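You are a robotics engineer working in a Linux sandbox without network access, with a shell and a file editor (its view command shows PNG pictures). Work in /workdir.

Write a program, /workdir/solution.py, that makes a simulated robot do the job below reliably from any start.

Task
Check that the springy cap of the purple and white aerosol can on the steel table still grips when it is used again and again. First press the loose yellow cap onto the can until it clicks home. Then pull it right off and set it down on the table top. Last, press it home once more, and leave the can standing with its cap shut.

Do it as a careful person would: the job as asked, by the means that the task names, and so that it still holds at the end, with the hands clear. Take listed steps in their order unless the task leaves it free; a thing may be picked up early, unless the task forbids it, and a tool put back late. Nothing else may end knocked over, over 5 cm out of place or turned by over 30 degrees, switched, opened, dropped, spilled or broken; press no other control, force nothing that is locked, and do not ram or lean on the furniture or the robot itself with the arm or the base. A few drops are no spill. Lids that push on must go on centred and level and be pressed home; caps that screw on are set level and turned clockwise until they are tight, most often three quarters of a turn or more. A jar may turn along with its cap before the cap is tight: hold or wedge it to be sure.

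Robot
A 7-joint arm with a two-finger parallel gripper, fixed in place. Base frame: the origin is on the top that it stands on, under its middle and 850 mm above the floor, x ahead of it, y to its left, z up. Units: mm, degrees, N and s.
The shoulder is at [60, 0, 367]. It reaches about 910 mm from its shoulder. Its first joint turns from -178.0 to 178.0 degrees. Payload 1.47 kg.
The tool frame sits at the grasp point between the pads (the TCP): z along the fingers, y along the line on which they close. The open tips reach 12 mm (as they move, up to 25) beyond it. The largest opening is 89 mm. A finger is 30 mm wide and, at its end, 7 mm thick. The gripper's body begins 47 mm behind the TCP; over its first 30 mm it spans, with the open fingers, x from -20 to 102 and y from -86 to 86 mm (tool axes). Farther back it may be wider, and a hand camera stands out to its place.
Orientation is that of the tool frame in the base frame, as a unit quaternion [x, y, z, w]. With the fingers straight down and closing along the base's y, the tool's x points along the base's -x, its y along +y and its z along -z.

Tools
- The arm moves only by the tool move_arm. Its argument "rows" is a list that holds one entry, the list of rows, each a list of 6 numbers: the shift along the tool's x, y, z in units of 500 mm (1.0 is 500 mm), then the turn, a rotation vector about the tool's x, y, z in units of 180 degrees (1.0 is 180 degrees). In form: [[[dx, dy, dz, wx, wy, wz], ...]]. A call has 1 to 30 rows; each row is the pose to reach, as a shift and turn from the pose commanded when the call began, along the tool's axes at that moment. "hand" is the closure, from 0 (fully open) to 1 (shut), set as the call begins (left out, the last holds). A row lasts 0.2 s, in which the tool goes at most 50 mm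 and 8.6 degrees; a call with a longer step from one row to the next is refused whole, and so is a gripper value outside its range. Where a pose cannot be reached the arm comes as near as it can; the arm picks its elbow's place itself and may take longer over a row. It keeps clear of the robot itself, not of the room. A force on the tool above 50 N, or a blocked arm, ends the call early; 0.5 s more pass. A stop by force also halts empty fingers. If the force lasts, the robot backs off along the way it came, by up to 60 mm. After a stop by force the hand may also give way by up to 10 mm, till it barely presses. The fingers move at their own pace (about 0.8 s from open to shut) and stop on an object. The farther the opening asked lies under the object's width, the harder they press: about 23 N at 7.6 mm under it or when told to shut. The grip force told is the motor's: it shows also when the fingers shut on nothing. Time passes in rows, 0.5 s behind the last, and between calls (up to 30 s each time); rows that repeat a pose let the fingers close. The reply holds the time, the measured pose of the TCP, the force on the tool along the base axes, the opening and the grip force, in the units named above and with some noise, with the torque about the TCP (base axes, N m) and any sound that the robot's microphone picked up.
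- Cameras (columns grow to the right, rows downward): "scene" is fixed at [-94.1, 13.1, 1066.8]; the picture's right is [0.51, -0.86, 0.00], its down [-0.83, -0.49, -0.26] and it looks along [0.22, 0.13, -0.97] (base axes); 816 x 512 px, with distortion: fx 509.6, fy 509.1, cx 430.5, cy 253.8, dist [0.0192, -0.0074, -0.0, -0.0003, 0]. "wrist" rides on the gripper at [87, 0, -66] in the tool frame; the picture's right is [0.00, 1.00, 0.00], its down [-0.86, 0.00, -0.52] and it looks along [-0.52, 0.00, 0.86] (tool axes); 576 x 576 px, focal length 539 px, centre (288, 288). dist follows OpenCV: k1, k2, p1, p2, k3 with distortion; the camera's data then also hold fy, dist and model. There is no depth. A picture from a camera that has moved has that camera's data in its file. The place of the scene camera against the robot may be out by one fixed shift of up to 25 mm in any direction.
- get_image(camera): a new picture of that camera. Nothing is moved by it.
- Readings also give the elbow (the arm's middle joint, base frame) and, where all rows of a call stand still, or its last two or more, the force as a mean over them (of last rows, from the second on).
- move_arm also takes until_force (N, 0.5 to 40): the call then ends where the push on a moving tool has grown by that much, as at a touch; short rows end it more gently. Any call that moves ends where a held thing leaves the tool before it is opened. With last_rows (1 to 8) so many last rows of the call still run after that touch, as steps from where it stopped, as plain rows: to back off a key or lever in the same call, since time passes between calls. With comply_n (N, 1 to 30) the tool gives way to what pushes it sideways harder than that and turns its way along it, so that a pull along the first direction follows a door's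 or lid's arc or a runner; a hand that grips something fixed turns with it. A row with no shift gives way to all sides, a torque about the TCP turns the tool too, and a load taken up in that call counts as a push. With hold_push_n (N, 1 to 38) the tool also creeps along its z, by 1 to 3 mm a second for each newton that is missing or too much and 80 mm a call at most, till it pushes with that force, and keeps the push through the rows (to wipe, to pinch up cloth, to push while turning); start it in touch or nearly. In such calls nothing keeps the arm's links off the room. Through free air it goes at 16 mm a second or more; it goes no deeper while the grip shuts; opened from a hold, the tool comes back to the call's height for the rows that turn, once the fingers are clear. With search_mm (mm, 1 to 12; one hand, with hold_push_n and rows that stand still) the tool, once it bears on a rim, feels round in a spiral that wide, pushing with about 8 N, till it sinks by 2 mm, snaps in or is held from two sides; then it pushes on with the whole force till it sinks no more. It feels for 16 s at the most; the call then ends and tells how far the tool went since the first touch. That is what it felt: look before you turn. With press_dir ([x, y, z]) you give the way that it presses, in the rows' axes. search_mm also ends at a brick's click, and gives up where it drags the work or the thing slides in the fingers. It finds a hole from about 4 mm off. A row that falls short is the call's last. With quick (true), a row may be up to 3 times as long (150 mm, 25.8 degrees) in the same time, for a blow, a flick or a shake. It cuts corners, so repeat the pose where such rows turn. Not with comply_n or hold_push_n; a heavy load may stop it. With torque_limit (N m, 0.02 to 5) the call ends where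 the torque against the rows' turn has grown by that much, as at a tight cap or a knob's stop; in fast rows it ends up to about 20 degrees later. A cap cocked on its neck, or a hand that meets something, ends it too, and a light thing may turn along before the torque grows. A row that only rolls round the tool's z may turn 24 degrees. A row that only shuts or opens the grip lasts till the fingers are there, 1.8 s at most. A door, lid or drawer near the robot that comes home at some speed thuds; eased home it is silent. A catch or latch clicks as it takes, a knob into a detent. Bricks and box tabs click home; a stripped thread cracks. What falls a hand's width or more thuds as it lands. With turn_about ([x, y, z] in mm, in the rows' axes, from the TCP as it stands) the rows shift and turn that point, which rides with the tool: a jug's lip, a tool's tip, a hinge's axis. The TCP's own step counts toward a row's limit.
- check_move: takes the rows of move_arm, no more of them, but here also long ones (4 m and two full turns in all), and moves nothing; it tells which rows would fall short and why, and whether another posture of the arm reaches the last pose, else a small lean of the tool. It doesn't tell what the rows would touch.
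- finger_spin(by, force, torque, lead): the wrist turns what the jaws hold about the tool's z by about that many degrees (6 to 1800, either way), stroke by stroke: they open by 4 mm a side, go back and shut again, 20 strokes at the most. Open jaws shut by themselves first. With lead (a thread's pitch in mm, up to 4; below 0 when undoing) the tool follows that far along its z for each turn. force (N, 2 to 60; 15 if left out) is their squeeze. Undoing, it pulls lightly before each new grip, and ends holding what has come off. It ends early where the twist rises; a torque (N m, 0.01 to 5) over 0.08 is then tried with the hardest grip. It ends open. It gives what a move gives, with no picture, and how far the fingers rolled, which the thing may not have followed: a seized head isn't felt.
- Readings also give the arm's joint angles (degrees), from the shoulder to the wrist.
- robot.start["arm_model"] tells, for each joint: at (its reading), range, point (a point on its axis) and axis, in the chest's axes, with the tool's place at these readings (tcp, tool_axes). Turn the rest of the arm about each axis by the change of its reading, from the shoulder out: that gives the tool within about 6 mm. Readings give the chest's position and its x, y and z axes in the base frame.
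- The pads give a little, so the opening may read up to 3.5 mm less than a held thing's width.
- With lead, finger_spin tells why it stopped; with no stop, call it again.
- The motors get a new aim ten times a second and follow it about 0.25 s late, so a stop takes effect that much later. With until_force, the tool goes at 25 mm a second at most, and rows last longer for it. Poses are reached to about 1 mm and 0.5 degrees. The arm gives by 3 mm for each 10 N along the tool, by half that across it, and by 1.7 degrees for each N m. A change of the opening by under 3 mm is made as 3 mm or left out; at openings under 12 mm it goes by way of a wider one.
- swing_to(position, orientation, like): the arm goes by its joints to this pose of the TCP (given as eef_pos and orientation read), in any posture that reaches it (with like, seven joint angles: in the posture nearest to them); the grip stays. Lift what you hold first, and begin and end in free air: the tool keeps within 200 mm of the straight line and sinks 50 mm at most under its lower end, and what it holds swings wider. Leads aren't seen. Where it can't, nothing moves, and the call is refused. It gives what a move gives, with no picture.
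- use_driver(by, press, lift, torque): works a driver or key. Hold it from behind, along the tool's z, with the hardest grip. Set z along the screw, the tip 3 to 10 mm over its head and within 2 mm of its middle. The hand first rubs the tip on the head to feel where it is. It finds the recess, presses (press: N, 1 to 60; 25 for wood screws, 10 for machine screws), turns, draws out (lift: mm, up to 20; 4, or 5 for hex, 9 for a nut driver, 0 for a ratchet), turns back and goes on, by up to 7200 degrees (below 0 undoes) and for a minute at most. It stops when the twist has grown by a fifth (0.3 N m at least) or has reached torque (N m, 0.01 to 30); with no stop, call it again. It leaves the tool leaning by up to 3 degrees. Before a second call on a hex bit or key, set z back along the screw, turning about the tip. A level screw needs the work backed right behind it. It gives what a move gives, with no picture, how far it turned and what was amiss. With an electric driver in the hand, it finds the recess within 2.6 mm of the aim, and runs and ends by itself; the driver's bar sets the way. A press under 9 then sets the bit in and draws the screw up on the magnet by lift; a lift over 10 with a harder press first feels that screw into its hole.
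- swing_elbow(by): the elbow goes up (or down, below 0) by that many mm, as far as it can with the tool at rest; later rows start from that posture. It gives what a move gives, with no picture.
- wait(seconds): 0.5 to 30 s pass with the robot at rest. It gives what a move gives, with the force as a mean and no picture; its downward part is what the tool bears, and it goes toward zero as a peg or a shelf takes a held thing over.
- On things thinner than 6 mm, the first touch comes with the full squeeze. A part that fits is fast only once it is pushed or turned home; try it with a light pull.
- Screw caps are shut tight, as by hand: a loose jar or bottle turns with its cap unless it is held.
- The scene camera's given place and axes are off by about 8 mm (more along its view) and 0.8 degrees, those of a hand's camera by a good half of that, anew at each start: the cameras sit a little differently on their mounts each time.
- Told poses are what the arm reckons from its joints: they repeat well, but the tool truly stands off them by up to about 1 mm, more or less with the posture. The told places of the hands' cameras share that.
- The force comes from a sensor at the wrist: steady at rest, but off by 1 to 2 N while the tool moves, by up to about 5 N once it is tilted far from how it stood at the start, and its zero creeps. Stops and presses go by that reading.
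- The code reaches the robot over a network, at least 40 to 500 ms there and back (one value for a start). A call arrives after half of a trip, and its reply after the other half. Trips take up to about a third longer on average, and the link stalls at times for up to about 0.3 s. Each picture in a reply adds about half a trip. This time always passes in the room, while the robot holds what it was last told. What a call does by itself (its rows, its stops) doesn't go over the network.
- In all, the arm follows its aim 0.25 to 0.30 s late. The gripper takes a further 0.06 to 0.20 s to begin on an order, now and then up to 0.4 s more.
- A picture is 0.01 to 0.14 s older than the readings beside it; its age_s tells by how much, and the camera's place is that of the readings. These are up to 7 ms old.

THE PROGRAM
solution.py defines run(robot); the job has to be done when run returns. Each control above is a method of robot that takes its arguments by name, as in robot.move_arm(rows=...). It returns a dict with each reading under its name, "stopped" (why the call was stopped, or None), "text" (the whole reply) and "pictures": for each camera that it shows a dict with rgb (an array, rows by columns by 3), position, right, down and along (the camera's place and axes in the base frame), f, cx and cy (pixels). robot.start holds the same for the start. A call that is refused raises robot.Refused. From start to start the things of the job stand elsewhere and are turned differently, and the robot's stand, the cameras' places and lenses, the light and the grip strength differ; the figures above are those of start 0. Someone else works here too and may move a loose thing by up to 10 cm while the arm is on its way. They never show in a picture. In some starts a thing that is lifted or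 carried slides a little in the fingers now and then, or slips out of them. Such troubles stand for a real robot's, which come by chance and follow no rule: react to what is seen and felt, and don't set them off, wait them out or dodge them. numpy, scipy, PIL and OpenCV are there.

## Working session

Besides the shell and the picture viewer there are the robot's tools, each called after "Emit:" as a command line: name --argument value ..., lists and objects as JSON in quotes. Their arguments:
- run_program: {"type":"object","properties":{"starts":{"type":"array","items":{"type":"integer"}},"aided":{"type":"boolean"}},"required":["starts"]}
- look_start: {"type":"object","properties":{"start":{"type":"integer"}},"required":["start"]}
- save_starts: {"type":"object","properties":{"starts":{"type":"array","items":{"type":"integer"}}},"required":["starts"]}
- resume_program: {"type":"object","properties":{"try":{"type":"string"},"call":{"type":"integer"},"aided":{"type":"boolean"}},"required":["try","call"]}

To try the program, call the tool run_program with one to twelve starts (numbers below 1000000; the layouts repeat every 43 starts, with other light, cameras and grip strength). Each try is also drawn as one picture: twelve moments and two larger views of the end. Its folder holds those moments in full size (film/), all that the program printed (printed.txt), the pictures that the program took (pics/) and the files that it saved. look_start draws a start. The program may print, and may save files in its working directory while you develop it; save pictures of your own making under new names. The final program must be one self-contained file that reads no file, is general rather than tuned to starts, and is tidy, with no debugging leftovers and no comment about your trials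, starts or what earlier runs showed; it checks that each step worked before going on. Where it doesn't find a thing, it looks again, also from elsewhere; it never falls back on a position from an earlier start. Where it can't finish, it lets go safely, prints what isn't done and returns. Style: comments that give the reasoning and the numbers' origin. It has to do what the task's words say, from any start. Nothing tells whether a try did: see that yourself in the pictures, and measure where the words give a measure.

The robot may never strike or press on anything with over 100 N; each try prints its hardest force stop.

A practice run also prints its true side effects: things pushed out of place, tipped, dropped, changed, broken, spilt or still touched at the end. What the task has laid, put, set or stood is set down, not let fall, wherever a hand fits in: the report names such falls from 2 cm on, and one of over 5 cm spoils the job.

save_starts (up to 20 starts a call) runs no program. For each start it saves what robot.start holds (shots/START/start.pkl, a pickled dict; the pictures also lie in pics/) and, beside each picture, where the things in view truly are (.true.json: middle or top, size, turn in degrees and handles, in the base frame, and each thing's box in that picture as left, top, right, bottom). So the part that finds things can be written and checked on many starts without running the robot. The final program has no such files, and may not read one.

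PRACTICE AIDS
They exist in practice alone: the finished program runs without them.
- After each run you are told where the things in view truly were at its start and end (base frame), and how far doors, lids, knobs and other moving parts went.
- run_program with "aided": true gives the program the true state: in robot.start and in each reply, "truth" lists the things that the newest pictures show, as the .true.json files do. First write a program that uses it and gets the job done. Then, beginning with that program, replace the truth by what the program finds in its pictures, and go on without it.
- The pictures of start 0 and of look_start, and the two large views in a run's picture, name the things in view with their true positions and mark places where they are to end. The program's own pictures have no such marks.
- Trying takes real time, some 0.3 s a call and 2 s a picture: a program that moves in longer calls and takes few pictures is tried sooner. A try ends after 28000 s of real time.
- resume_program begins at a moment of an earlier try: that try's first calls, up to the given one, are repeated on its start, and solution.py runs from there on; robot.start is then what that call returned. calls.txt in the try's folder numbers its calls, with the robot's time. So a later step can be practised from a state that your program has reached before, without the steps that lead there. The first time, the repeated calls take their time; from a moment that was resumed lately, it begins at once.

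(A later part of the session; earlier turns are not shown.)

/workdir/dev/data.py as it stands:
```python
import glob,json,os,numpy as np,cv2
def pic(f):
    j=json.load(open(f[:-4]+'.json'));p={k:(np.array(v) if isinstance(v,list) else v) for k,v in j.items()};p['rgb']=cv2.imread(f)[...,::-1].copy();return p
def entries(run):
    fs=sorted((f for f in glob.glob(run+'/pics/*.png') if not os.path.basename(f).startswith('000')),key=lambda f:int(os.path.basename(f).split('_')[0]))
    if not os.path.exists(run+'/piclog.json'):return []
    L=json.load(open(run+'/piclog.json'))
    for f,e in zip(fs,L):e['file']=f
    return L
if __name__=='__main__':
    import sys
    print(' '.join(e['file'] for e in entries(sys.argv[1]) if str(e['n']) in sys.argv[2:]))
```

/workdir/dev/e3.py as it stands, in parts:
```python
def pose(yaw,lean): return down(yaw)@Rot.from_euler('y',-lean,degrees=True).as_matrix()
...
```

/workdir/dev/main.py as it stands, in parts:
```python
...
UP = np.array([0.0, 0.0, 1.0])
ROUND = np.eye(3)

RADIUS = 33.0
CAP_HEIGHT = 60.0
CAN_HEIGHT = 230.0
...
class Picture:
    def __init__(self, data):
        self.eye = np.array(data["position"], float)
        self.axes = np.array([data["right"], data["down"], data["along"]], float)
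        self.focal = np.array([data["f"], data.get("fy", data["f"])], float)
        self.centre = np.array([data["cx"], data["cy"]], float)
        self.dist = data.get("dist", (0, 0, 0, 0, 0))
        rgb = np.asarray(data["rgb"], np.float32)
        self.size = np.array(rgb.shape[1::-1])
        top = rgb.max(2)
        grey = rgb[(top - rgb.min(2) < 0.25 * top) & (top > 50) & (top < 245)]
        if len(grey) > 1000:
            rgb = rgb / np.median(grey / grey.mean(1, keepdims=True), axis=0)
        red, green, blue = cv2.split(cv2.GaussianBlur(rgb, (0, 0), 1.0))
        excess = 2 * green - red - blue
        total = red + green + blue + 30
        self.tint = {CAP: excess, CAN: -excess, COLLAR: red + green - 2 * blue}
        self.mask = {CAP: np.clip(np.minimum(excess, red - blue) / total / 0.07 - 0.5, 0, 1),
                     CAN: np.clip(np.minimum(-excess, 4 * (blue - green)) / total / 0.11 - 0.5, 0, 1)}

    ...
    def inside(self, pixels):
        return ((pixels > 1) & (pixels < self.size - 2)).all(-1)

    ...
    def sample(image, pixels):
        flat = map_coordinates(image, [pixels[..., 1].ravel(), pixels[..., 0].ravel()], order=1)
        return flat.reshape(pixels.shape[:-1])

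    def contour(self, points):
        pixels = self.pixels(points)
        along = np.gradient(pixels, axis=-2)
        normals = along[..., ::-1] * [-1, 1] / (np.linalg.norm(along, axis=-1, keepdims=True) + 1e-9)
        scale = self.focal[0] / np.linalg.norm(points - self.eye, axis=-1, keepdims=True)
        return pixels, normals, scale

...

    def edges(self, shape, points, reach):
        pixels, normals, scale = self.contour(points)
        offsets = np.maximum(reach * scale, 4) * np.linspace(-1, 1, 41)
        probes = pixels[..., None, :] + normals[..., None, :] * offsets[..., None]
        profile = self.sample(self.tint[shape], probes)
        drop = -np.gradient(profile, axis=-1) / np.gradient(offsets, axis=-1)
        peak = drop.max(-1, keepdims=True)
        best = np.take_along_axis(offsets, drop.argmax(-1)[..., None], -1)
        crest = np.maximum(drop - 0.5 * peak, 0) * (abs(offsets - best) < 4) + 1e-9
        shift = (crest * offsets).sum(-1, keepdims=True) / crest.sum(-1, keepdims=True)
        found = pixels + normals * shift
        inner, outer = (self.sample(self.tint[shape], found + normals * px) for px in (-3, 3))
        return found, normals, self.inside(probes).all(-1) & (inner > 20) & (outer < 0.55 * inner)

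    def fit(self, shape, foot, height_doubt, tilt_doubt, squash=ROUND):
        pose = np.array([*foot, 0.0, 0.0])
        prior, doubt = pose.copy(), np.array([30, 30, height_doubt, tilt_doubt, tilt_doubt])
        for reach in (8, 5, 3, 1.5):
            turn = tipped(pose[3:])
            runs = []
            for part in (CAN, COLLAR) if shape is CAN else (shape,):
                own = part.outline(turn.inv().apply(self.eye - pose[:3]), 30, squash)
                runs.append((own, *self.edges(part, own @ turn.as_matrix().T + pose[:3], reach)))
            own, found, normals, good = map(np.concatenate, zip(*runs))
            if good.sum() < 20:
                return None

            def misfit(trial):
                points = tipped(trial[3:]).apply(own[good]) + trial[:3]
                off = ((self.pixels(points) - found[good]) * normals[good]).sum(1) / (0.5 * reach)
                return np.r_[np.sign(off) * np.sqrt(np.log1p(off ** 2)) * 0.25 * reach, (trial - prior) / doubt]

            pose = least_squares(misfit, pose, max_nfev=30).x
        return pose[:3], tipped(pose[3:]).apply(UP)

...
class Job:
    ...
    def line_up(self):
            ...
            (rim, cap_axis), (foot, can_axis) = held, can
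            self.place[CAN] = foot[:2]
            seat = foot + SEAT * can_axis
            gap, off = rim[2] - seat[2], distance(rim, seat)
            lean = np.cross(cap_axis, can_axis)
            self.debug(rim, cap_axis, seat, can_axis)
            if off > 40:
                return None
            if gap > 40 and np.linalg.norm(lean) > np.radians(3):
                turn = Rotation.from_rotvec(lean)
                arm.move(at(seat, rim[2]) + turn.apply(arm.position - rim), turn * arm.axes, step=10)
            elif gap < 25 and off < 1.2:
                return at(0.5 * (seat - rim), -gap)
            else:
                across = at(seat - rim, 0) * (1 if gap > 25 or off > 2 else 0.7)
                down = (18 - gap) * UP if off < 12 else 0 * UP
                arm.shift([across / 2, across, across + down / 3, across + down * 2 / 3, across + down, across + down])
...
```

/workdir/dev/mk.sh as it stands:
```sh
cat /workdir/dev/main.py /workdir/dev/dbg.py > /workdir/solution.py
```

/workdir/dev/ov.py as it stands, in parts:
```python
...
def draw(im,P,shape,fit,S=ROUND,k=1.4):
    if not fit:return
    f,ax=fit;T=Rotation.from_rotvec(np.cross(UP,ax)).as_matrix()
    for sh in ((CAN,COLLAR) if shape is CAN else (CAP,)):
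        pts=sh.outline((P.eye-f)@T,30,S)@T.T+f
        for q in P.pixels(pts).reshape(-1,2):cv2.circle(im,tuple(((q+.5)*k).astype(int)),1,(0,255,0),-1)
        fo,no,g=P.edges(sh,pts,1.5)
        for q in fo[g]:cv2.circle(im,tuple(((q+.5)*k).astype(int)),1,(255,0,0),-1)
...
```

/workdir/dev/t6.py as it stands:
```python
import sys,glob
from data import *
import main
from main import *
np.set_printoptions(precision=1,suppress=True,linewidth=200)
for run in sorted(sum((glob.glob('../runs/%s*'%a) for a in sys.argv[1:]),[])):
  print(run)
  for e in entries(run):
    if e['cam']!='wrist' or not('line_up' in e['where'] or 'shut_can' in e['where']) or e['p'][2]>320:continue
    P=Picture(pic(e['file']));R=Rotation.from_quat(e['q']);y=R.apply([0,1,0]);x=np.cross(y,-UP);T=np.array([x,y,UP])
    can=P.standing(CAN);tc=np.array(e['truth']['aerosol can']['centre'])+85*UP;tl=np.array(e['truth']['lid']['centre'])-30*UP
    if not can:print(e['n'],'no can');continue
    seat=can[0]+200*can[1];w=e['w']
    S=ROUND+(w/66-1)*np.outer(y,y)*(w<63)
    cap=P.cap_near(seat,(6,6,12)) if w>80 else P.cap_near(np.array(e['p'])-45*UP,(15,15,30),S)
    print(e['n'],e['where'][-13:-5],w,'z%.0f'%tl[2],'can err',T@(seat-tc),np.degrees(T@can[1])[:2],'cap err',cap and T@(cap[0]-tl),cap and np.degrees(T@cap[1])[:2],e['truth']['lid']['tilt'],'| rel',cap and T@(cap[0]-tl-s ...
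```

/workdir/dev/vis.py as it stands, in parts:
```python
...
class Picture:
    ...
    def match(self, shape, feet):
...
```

View /workdir/dev/m.jpg

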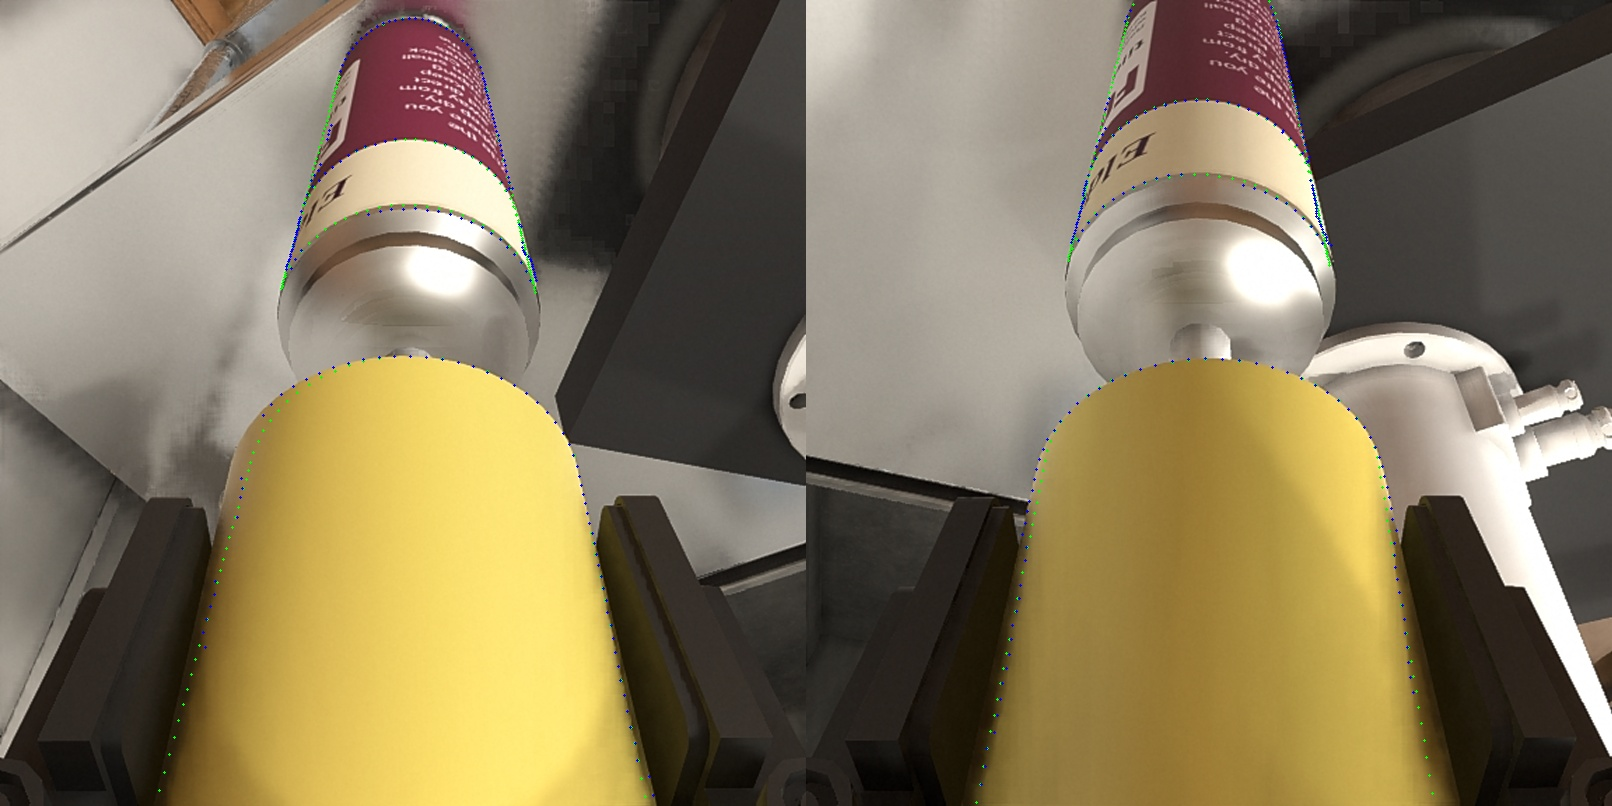

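```bash
cd /workdir/dev; python - <<'E'
s=open('main.py').read()
def rep(a,b,n=1):
    global s
    assert s.count(a)>=1,a
    s=s.replace(a,b)
rep("red, green, blue = cv2.split(cv2.GaussianBlur(rgb, (0, 0), 1.0))","red, green, blue = self.colours = cv2.split(cv2.GaussianBlur(rgb, (0, 0), 0.8))")
a=s.index("    def edges(");b=s.index("    def fit(")
s=s[:a]+'''    def edges(self, shape, points, reach, sharp):
        pixels, normals, scale = self.contour(points)
        offsets = np.maximum(reach * scale, 3) * np.linspace(-1, 1, 41)
        probes = pixels[..., None, :] + normals[..., None, :] * offsets[..., None]
        slope = lambda image: np.gradient(self.sample(image, probes), axis=-1) / np.gradient(offsets, axis=-1)
        strength = -slope(self.tint[shape])
        if sharp:
            strength[1::2] = np.linalg.norm([slope(colour)[1::2] for colour in self.colours], axis=0)
        peak = strength.max(-1, keepdims=True)
        best = np.take_along_axis(offsets, strength.argmax(-1)[..., None], -1)
        crest = np.maximum(strength - 0.6 * peak, 0) * (abs(offsets - best) < 2.5) + 1e-9
        found = pixels + normals * (crest * offsets).sum(-1, keepdims=True) / crest.sum(-1, keepdims=True)
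        inner, outer = (self.sample(self.tint[shape], found + normals * px) for px in (-3, 3))
        good = (inner > 20) & (outer < 0.55 * inner)
        if sharp:
            good[1::2] = peak[1::2, :, 0] > SHARP
        return found, normals, good & self.inside(probes).all(-1)

'''+s[b:]
rep("for reach in (8, 5, 3, 1.5):","for reach, sharp in PASSES:")
rep("+ pose[:3], reach)))","+ pose[:3], reach, sharp)))")
rep("ROUND = np.eye(3)\n","ROUND = np.eye(3)\nSHARP = 10\nPASSES = ((8, False), (4, False), (3, True), (1.5, True), (1, True))\n")
open('main.py','w').write(s)
s=open('ov.py').read();rep("pts,1.5)","pts,1,True)");open('ov.py','w').write(s)
s=open('t6.py').read();rep("    print(e['n'],e['where']","    if cap:tl=tl+30*UP-30*cap[1]\n    print(e['n'],e['where']");open('t6.py','w').write(s)
E
python t6.py 038 | awk 'NR<18 || NR>42'; python ov.py 038_start1:86,23 >/dev/null
```

```text
../runs/038_start0
18 /line_up 57.4 z275 can err [-1.1  1.7 -1. ] [-0.1 -0.3] cap err [-3.3  1.1 -3.4] [-0.5  0.1] 0 | rel [-2.2 -0.5 -2.4]
20 /line_up 57.4 z275 can err [-1.   1.4 -1.2] [-0.1 -0.4] cap err [-2.7  1.3 -3.3] [-0.4 -0. ] 0 | rel [-1.8 -0.1 -2.1]
22 /line_up 57.4 z237 can err [-1.4  1.5 -1.7] [-0.2 -0.5] cap err [-2.4  1.3 -3.8] [-0.3 -0.1] 0 | rel [-1.  -0.2 -2.1]
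28 /line_up 57.4 z275 can err [-1.5  1.8 -1.1] [-0.2  0. ] cap err [-2.8  1.1 -2.9] [ 4.9 -0.5] 6 | rel [-1.3 -0.7 -1.8]
30 /line_up 57.4 z276 can err [-0.9  1.3 -1.6] [-0.2  0.1] cap err [-2.1  1.1 -2.9] [ 0.5 -0.6] 1 | rel [-1.2 -0.2 -1.3]
32 /line_up 57.4 z239 can err [-1.4  1.5 -2.2] [-0.2 -0.1] cap err [-2.8  1.  -3.5] [ 0.5 -0.6] 1 | rel [-1.4 -0.5 -1.4]
38 /line_up 56.7 z275 can err [-1.2  1.6 -0.9] [-0.2  0.1] cap err [-0.8  1.4 -1.3] [ 7.  -0.4] 8 | rel [ 0.3 -0.2 -0.4]
40 /line_up 56.7 z277 can err [-0.9  1.4 -1.8] [-0.2 -0.2] cap err [-0.9  1.2 -2.1] [ 1.1 -0.6] 1 | rel [-0.  -0.1 -0.3]
42 /line_up 56.7 z239 can err [-1.1  1.3 -2. ] [-0.3 -0.1] cap err [-1.3  1.5 -1.6] [ 1.1 -0.5] 1 | rel [-0.1  0.2  0.4]
44 /line_up 56.7 z238 can err [-1.   1.2 -2.2] [-0.2 -0.1] cap err [-1.3  0.9 -1.6] [ 1.  -0.5] 1 | rel [-0.3 -0.4  0.6]
50 /line_up 56.7 z274 can err [-0.8  1.3 -1.4] [-0.2 -0. ] cap err [-1.4  0.6 -1.5] [ 7.7 -0.3] 8 | rel [-0.6 -0.8 -0. ]
52 /line_up 56.7 z277 can err [-0.4  1.4 -1.8] [-0.3  0.2] cap err [-1.7  1.2 -1.7] [-0.3 -0.5] 1 | rel [-1.3 -0.2  0.1]
54 /line_up 65.1 z241 can err [-0.5  1.4 -1.9] [-0.2  0.4] cap err [-2.5  1.3 -4.1] [-0.4 -0.4] 1 | rel [-2.  -0.1 -2.1]
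56 /line_up 65.1 z220 can err [-0.7  1.5 -1.8] [-0.2  0.3] cap err [-2.1  0.7 -4.1] [-0.4 -0.4] 1 | rel [-1.4 -0.8 -2.2]
60 shut_can 88.7 z200 can err [-0.3  1.7 -1.6] [-0.3  0.3] cap err [-1.9  1.7 -5.3] [0.1 0.3] 0 | rel [-1.6 -0.  -3.8]
67 shut_can 88.7 z200 can err [-1.2  2.2 -1.3] [-0.1 -0. ] cap err [-3.5  1.9 -4.6] [ 0.1 -0.1] 0 | rel [-2.3 -0.3 -3.4]
186 /line_up 56.1 z238 can err [-1.   0.6 -2. ] [-0.2  0.5] cap err [-0.9  0.9 -0.6] [-0.   0.4] 0 | rel [0.1 0.3 1.4]
188 /line_up 56.1 z239 can err [-0.9  0.7 -1.9] [-0.1  0.4] cap err [-1.2  0.9 -0.4] [0.  0.3] 0 | rel [-0.4  0.2  1.5]
../runs/038_start1
21 /line_up 56.8 z269 can err [6.2 0.1 4.2] [ 0.1 -0.1] cap err [6.3 0.4 2.7] [ 0.1 -0. ] 0 | rel [ 0.1  0.4 -1.5]
23 /line_up 56.8 z270 can err [ 6.2 -0.2  4.4] [ 0.5 -0.6] cap err [ 6.1 -0.7  2.4] [-3.7 -0.9] 4 | rel [-0.1 -0.6 -2. ]
25 /line_up 56.8 z233 can err [ 6.6 -0.2  3.8] [ 0.4 -0.6] cap err [ 6.3 -0.5  2.5] [-4.1 -0.8] 4 | rel [-0.2 -0.3 -1.4]
31 /line_up 66.0 z253 can err [ 6.3 -0.   3.5] [0.3 0.2] cap err [ 6.7 -0.6  3. ] [15.1  0.2] 15 | rel [ 0.4 -0.5 -0.5]
33 /line_up 66.0 z252 can err [6.4 0.1 4.3] [0.5 4.4] cap err [6.4 0.1 3.2] [9.5 0.1] 10 | rel [ 0.1  0.  -1.1]
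35 /line_up 66.0 z252 can err [6.3 0.  5. ] [0.4 2.7] cap err [ 6.7 -0.3  2.9] [5.7 0.2] 6 | rel [ 0.4 -0.3 -2.1]
37 /line_up 66.0 z252 can err [5.7 0.2 4.7] [0.4 0.1] cap err [ 6.4 -0.3  3.5] [0.8 0. ] 0 | rel [ 0.7 -0.5 -1.2]
39 /line_up 66.0 z213 can err [6.3 0.2 5. ] [0.4 0.2] cap err [5.8 0.2 3.7] [0.8 0.2] 0 | rel [-0.4  0.  -1.3]
41 /line_up 66.0 z207 can err [6.2 0.1 5.1] [0.4 0.2] cap err [ 6.3 -0.1  3.5] [0.8 0.1] 0 | rel [ 0.1 -0.2 -1.6]
45 shut_can 88.8 z200 can err [ 5.3 -1.   3.3] [0.4 0.2] cap err [ 5.  -0.7  2.5] [0.7 0.3] 0 | rel [-0.3  0.3 -0.7]
86 /line_up 56.4 z270 can err [6.8 0.1 2.5] [0.3 0.4] cap err [ 2.   0.2 -3.9] [-4.9 -1.2] 0 | rel [-4.8  0.1 -6.4]
88 /line_up 56.4 z271 can err [6.6 0.2 1.8] [ 0.3 -0.7] cap err [ 2.3 -0.7 -3.4] [-6.1 -2.8] 3 | rel [-4.3 -0.9 -5.2]
90 /line_up 56.4 z233 can err [7.5 0.2 3.8] [ 0.4 -0.8] cap err [ 2.   0.3 -3.5] [-7.1 -2. ] 3 | rel [-5.6  0.1 -7.3]
96 /line_up 65.7 z254 can err [6.9 0.  2.1] [0.5 0.3] cap err [6.4 0.1 2.8] [12.   0.5] 12 | rel [-0.5  0.1  0.7]
98 /line_up 65.7 z253 can err [6.4 0.2 2.2] [0.4 1.9] cap err [6.  0.4 3.1] [4.6 0.5] 4 | rel [-0.3  0.2  0.9]
100 /line_up 65.7 z252 can err [5.8 0.3 1.6] [ 0.4 -0. ] cap err [6.3 0.2 3.7] [1.6 0.4] 1 | rel [ 0.5 -0.1  2.1]
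102 /line_up 65.7 z215 can err [6.2 0.5 2. ] [0.3 0.2] cap err [ 6.2 -0.2  3.6] [1.6 0.5] 1 | rel [-0.  -0.7  1.6]
106 shut_can 88.8 z200 can err [5.8 0.  1.6] [ 0.4 -0. ] cap err [ 5.9 -0.1  2.3] [0.7 0. ] 0 | rel [ 0.1 -0.2  0.7]
118 /line_up 65.7 z254 can err [6.8 0.  3.2] [ 0.4 -0.2] cap err [6.5 0.  1.9] [11.1 -0. ] 11 | rel [-0.3  0.  -1.4]
120 /line_up 65.7 z252 can err [6.  0.2 2.3] [0.4 0.3] cap err [6.6 0.3 3.4] [4.5 0.2] 4 | rel [0.6 0.  1.1]
122 /line_up 65.7 z216 can err [6.6 0.4 3.3] [0.4 0.2] cap err [5.9 0.4 2.7] [4.6 0. ] 4 | rel [-0.7 -0.  -0.6]
124 /line_up 65.7 z219 can err [6.5 0.2 3.3] [0.4 0.2] cap err [5.9 0.3 2.9] [4.5 0.1] 4 | rel [-0.7  0.1 -0.4]
126 /line_up 65.7 z218 can err [6.4 0.4 2.5] [0.4 0.2] cap err [6.3 0.7 2.7] [4.5 0.1] 4 | rel [-0.2  0.3  0.2]
128 /line_up 65.7 z218 can err [6.8 0.2 3.9] [0.4 0.2] cap err [5.9 0.3 2.7] [4.5 0. ] 4 | rel [-0.8  0.1 -1.2]
132 shut_can 88.8 z200 can err [6.1 0.1 2.4] [0.5 0.4] cap err [5.7 0.1 1.7] [0.7 0.5] 0 | rel [-0.3 -0.  -0.7]
142 shut_can 88.8 z201 can err [ 9.1 -2.5  2.8] [ 0.2 -0.2] cap err [ 8.5 -1.7  1.3] [ 2.6 -0.8] 2 | rel [-0.5  0.8 -1.5]
161 shut_can 88.8 z200 can err [ 5.5 -0.7  1.6] [ 0.2 -0. ] cap err [ 5.7 -0.2  1.2] [1.4 0. ] 0 | rel [ 0.2  0.5 -0.4]
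```

View /workdir/dev/m.jpg

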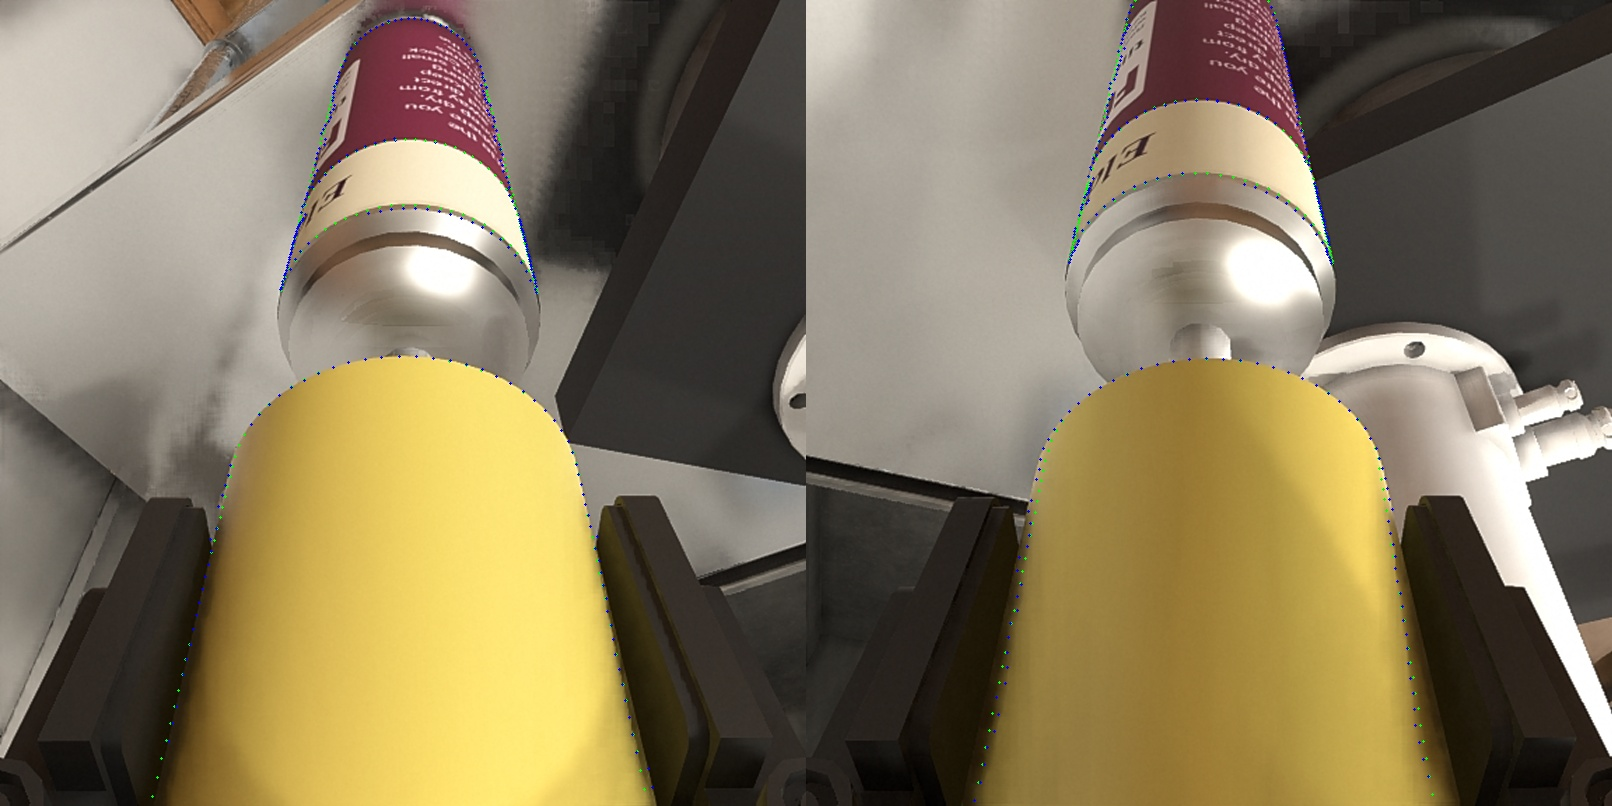

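```bash
cd /workdir/dev; sed -i 's/^PASSES = .*/PASSES = ((8, False), (5, True), (3, True), (1.5, True), (1, True))/; s/np.linalg.norm(lean) > np.radians(3)/np.linalg.norm(lean) > np.radians(4)/' main.py; python t6.py 038_start1 | grep -E "^(86|88|90|21|23) "; sh mk.sh
cat > brief.py <<'E'
import sys,glob,re
# short account of each run
for run in sorted(sum((glob.glob('/workdir/runs/%s*'%a) for a in sys.argv[1:]),[])):
    L=open(run+'/printed.txt').read().split('\n');out=[];strokes=0
    for i,l in enumerate(L):
        m=re.match(r'(\d+) t(\d+) (\S*) \[(.*?)\]',l)
        if m:
            n,t,w,p=m.groups();p=[round(float(x)) for x in p.split()]
            if w.endswith('press_cap'):
                d=[x for x in L[max(0,i-2):i] if 'diff' in x];out.append('%s:PRESS%s%s'%(n,'+' if 'snap' in l else '-FAIL z%d'%p[2],d[-1].split('diff')[1].replace(' ',',').replace(',,',',') if d else ''))
            elif 'heard' in l:out.append('%s:%s@%s%s'%(n,l.split('heard')[1][2:-2],w.split('/')[-1],p)+(' strokes %d'%((strokes)//2) if 'rub' in w else ''))
            if w.endswith('rub'):strokes+=1
            if 'reach' in l:out.append('%s:SHORT@%s'%(n,w))
            if 'left the tool' in l:out.append('%s:LOST@%s'%(n,w))
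            if 'stopped' in l and not any(w.endswith(x) for x in('press_cap','stand_can','set_down_cap')):out.append('%s:STOP@%s'%(n,w))
        elif 'find/look PIC wrist' in l:out.append('f')
        elif 'find/look PIC scene' in l:out.append('%s:FIND@%s'%(l.split()[0],l.split()[1][:-10]))
        elif l and not l[0].isdigit() and not l.startswith('    '):out.append(l[:100])
    print(run.split('/')[-1],'t',t,'pics',sum('PIC' in l for l in L),' '.join(out))
E
```

```text
21 /line_up 56.8 z269 can err [6.2 0.1 4.1] [ 0.2 -0.1] cap err [6.3 0.4 2.7] [ 0.1 -0. ] 0 | rel [ 0.1  0.3 -1.5]
23 /line_up 56.8 z270 can err [ 6.2 -0.2  4.4] [ 0.5 -0.6] cap err [ 6.2 -0.7  2.4] [-3.6 -1. ] 4 | rel [-0.1 -0.6 -2. ]
86 /line_up 56.4 z270 can err [6.8 0.1 2.5] [0.4 0.4] cap err [ 2.   0.2 -3.9] [-4.9 -1.2] 0 | rel [-4.8  0.1 -6.4]
88 /line_up 56.4 z271 can err [6.6 0.2 1.8] [ 0.3 -0.7] cap err [ 2.3 -0.7 -3.4] [-6.1 -2.8] 3 | rel [-4.3 -0.9 -5.2]
90 /line_up 56.4 z233 can err [7.5 0.2 3.8] [ 0.4 -0.8] cap err [ 1.9  0.3 -3.5] [-7.  -2.1] 3 | rel [-5.6  0.1 -7.4]
```

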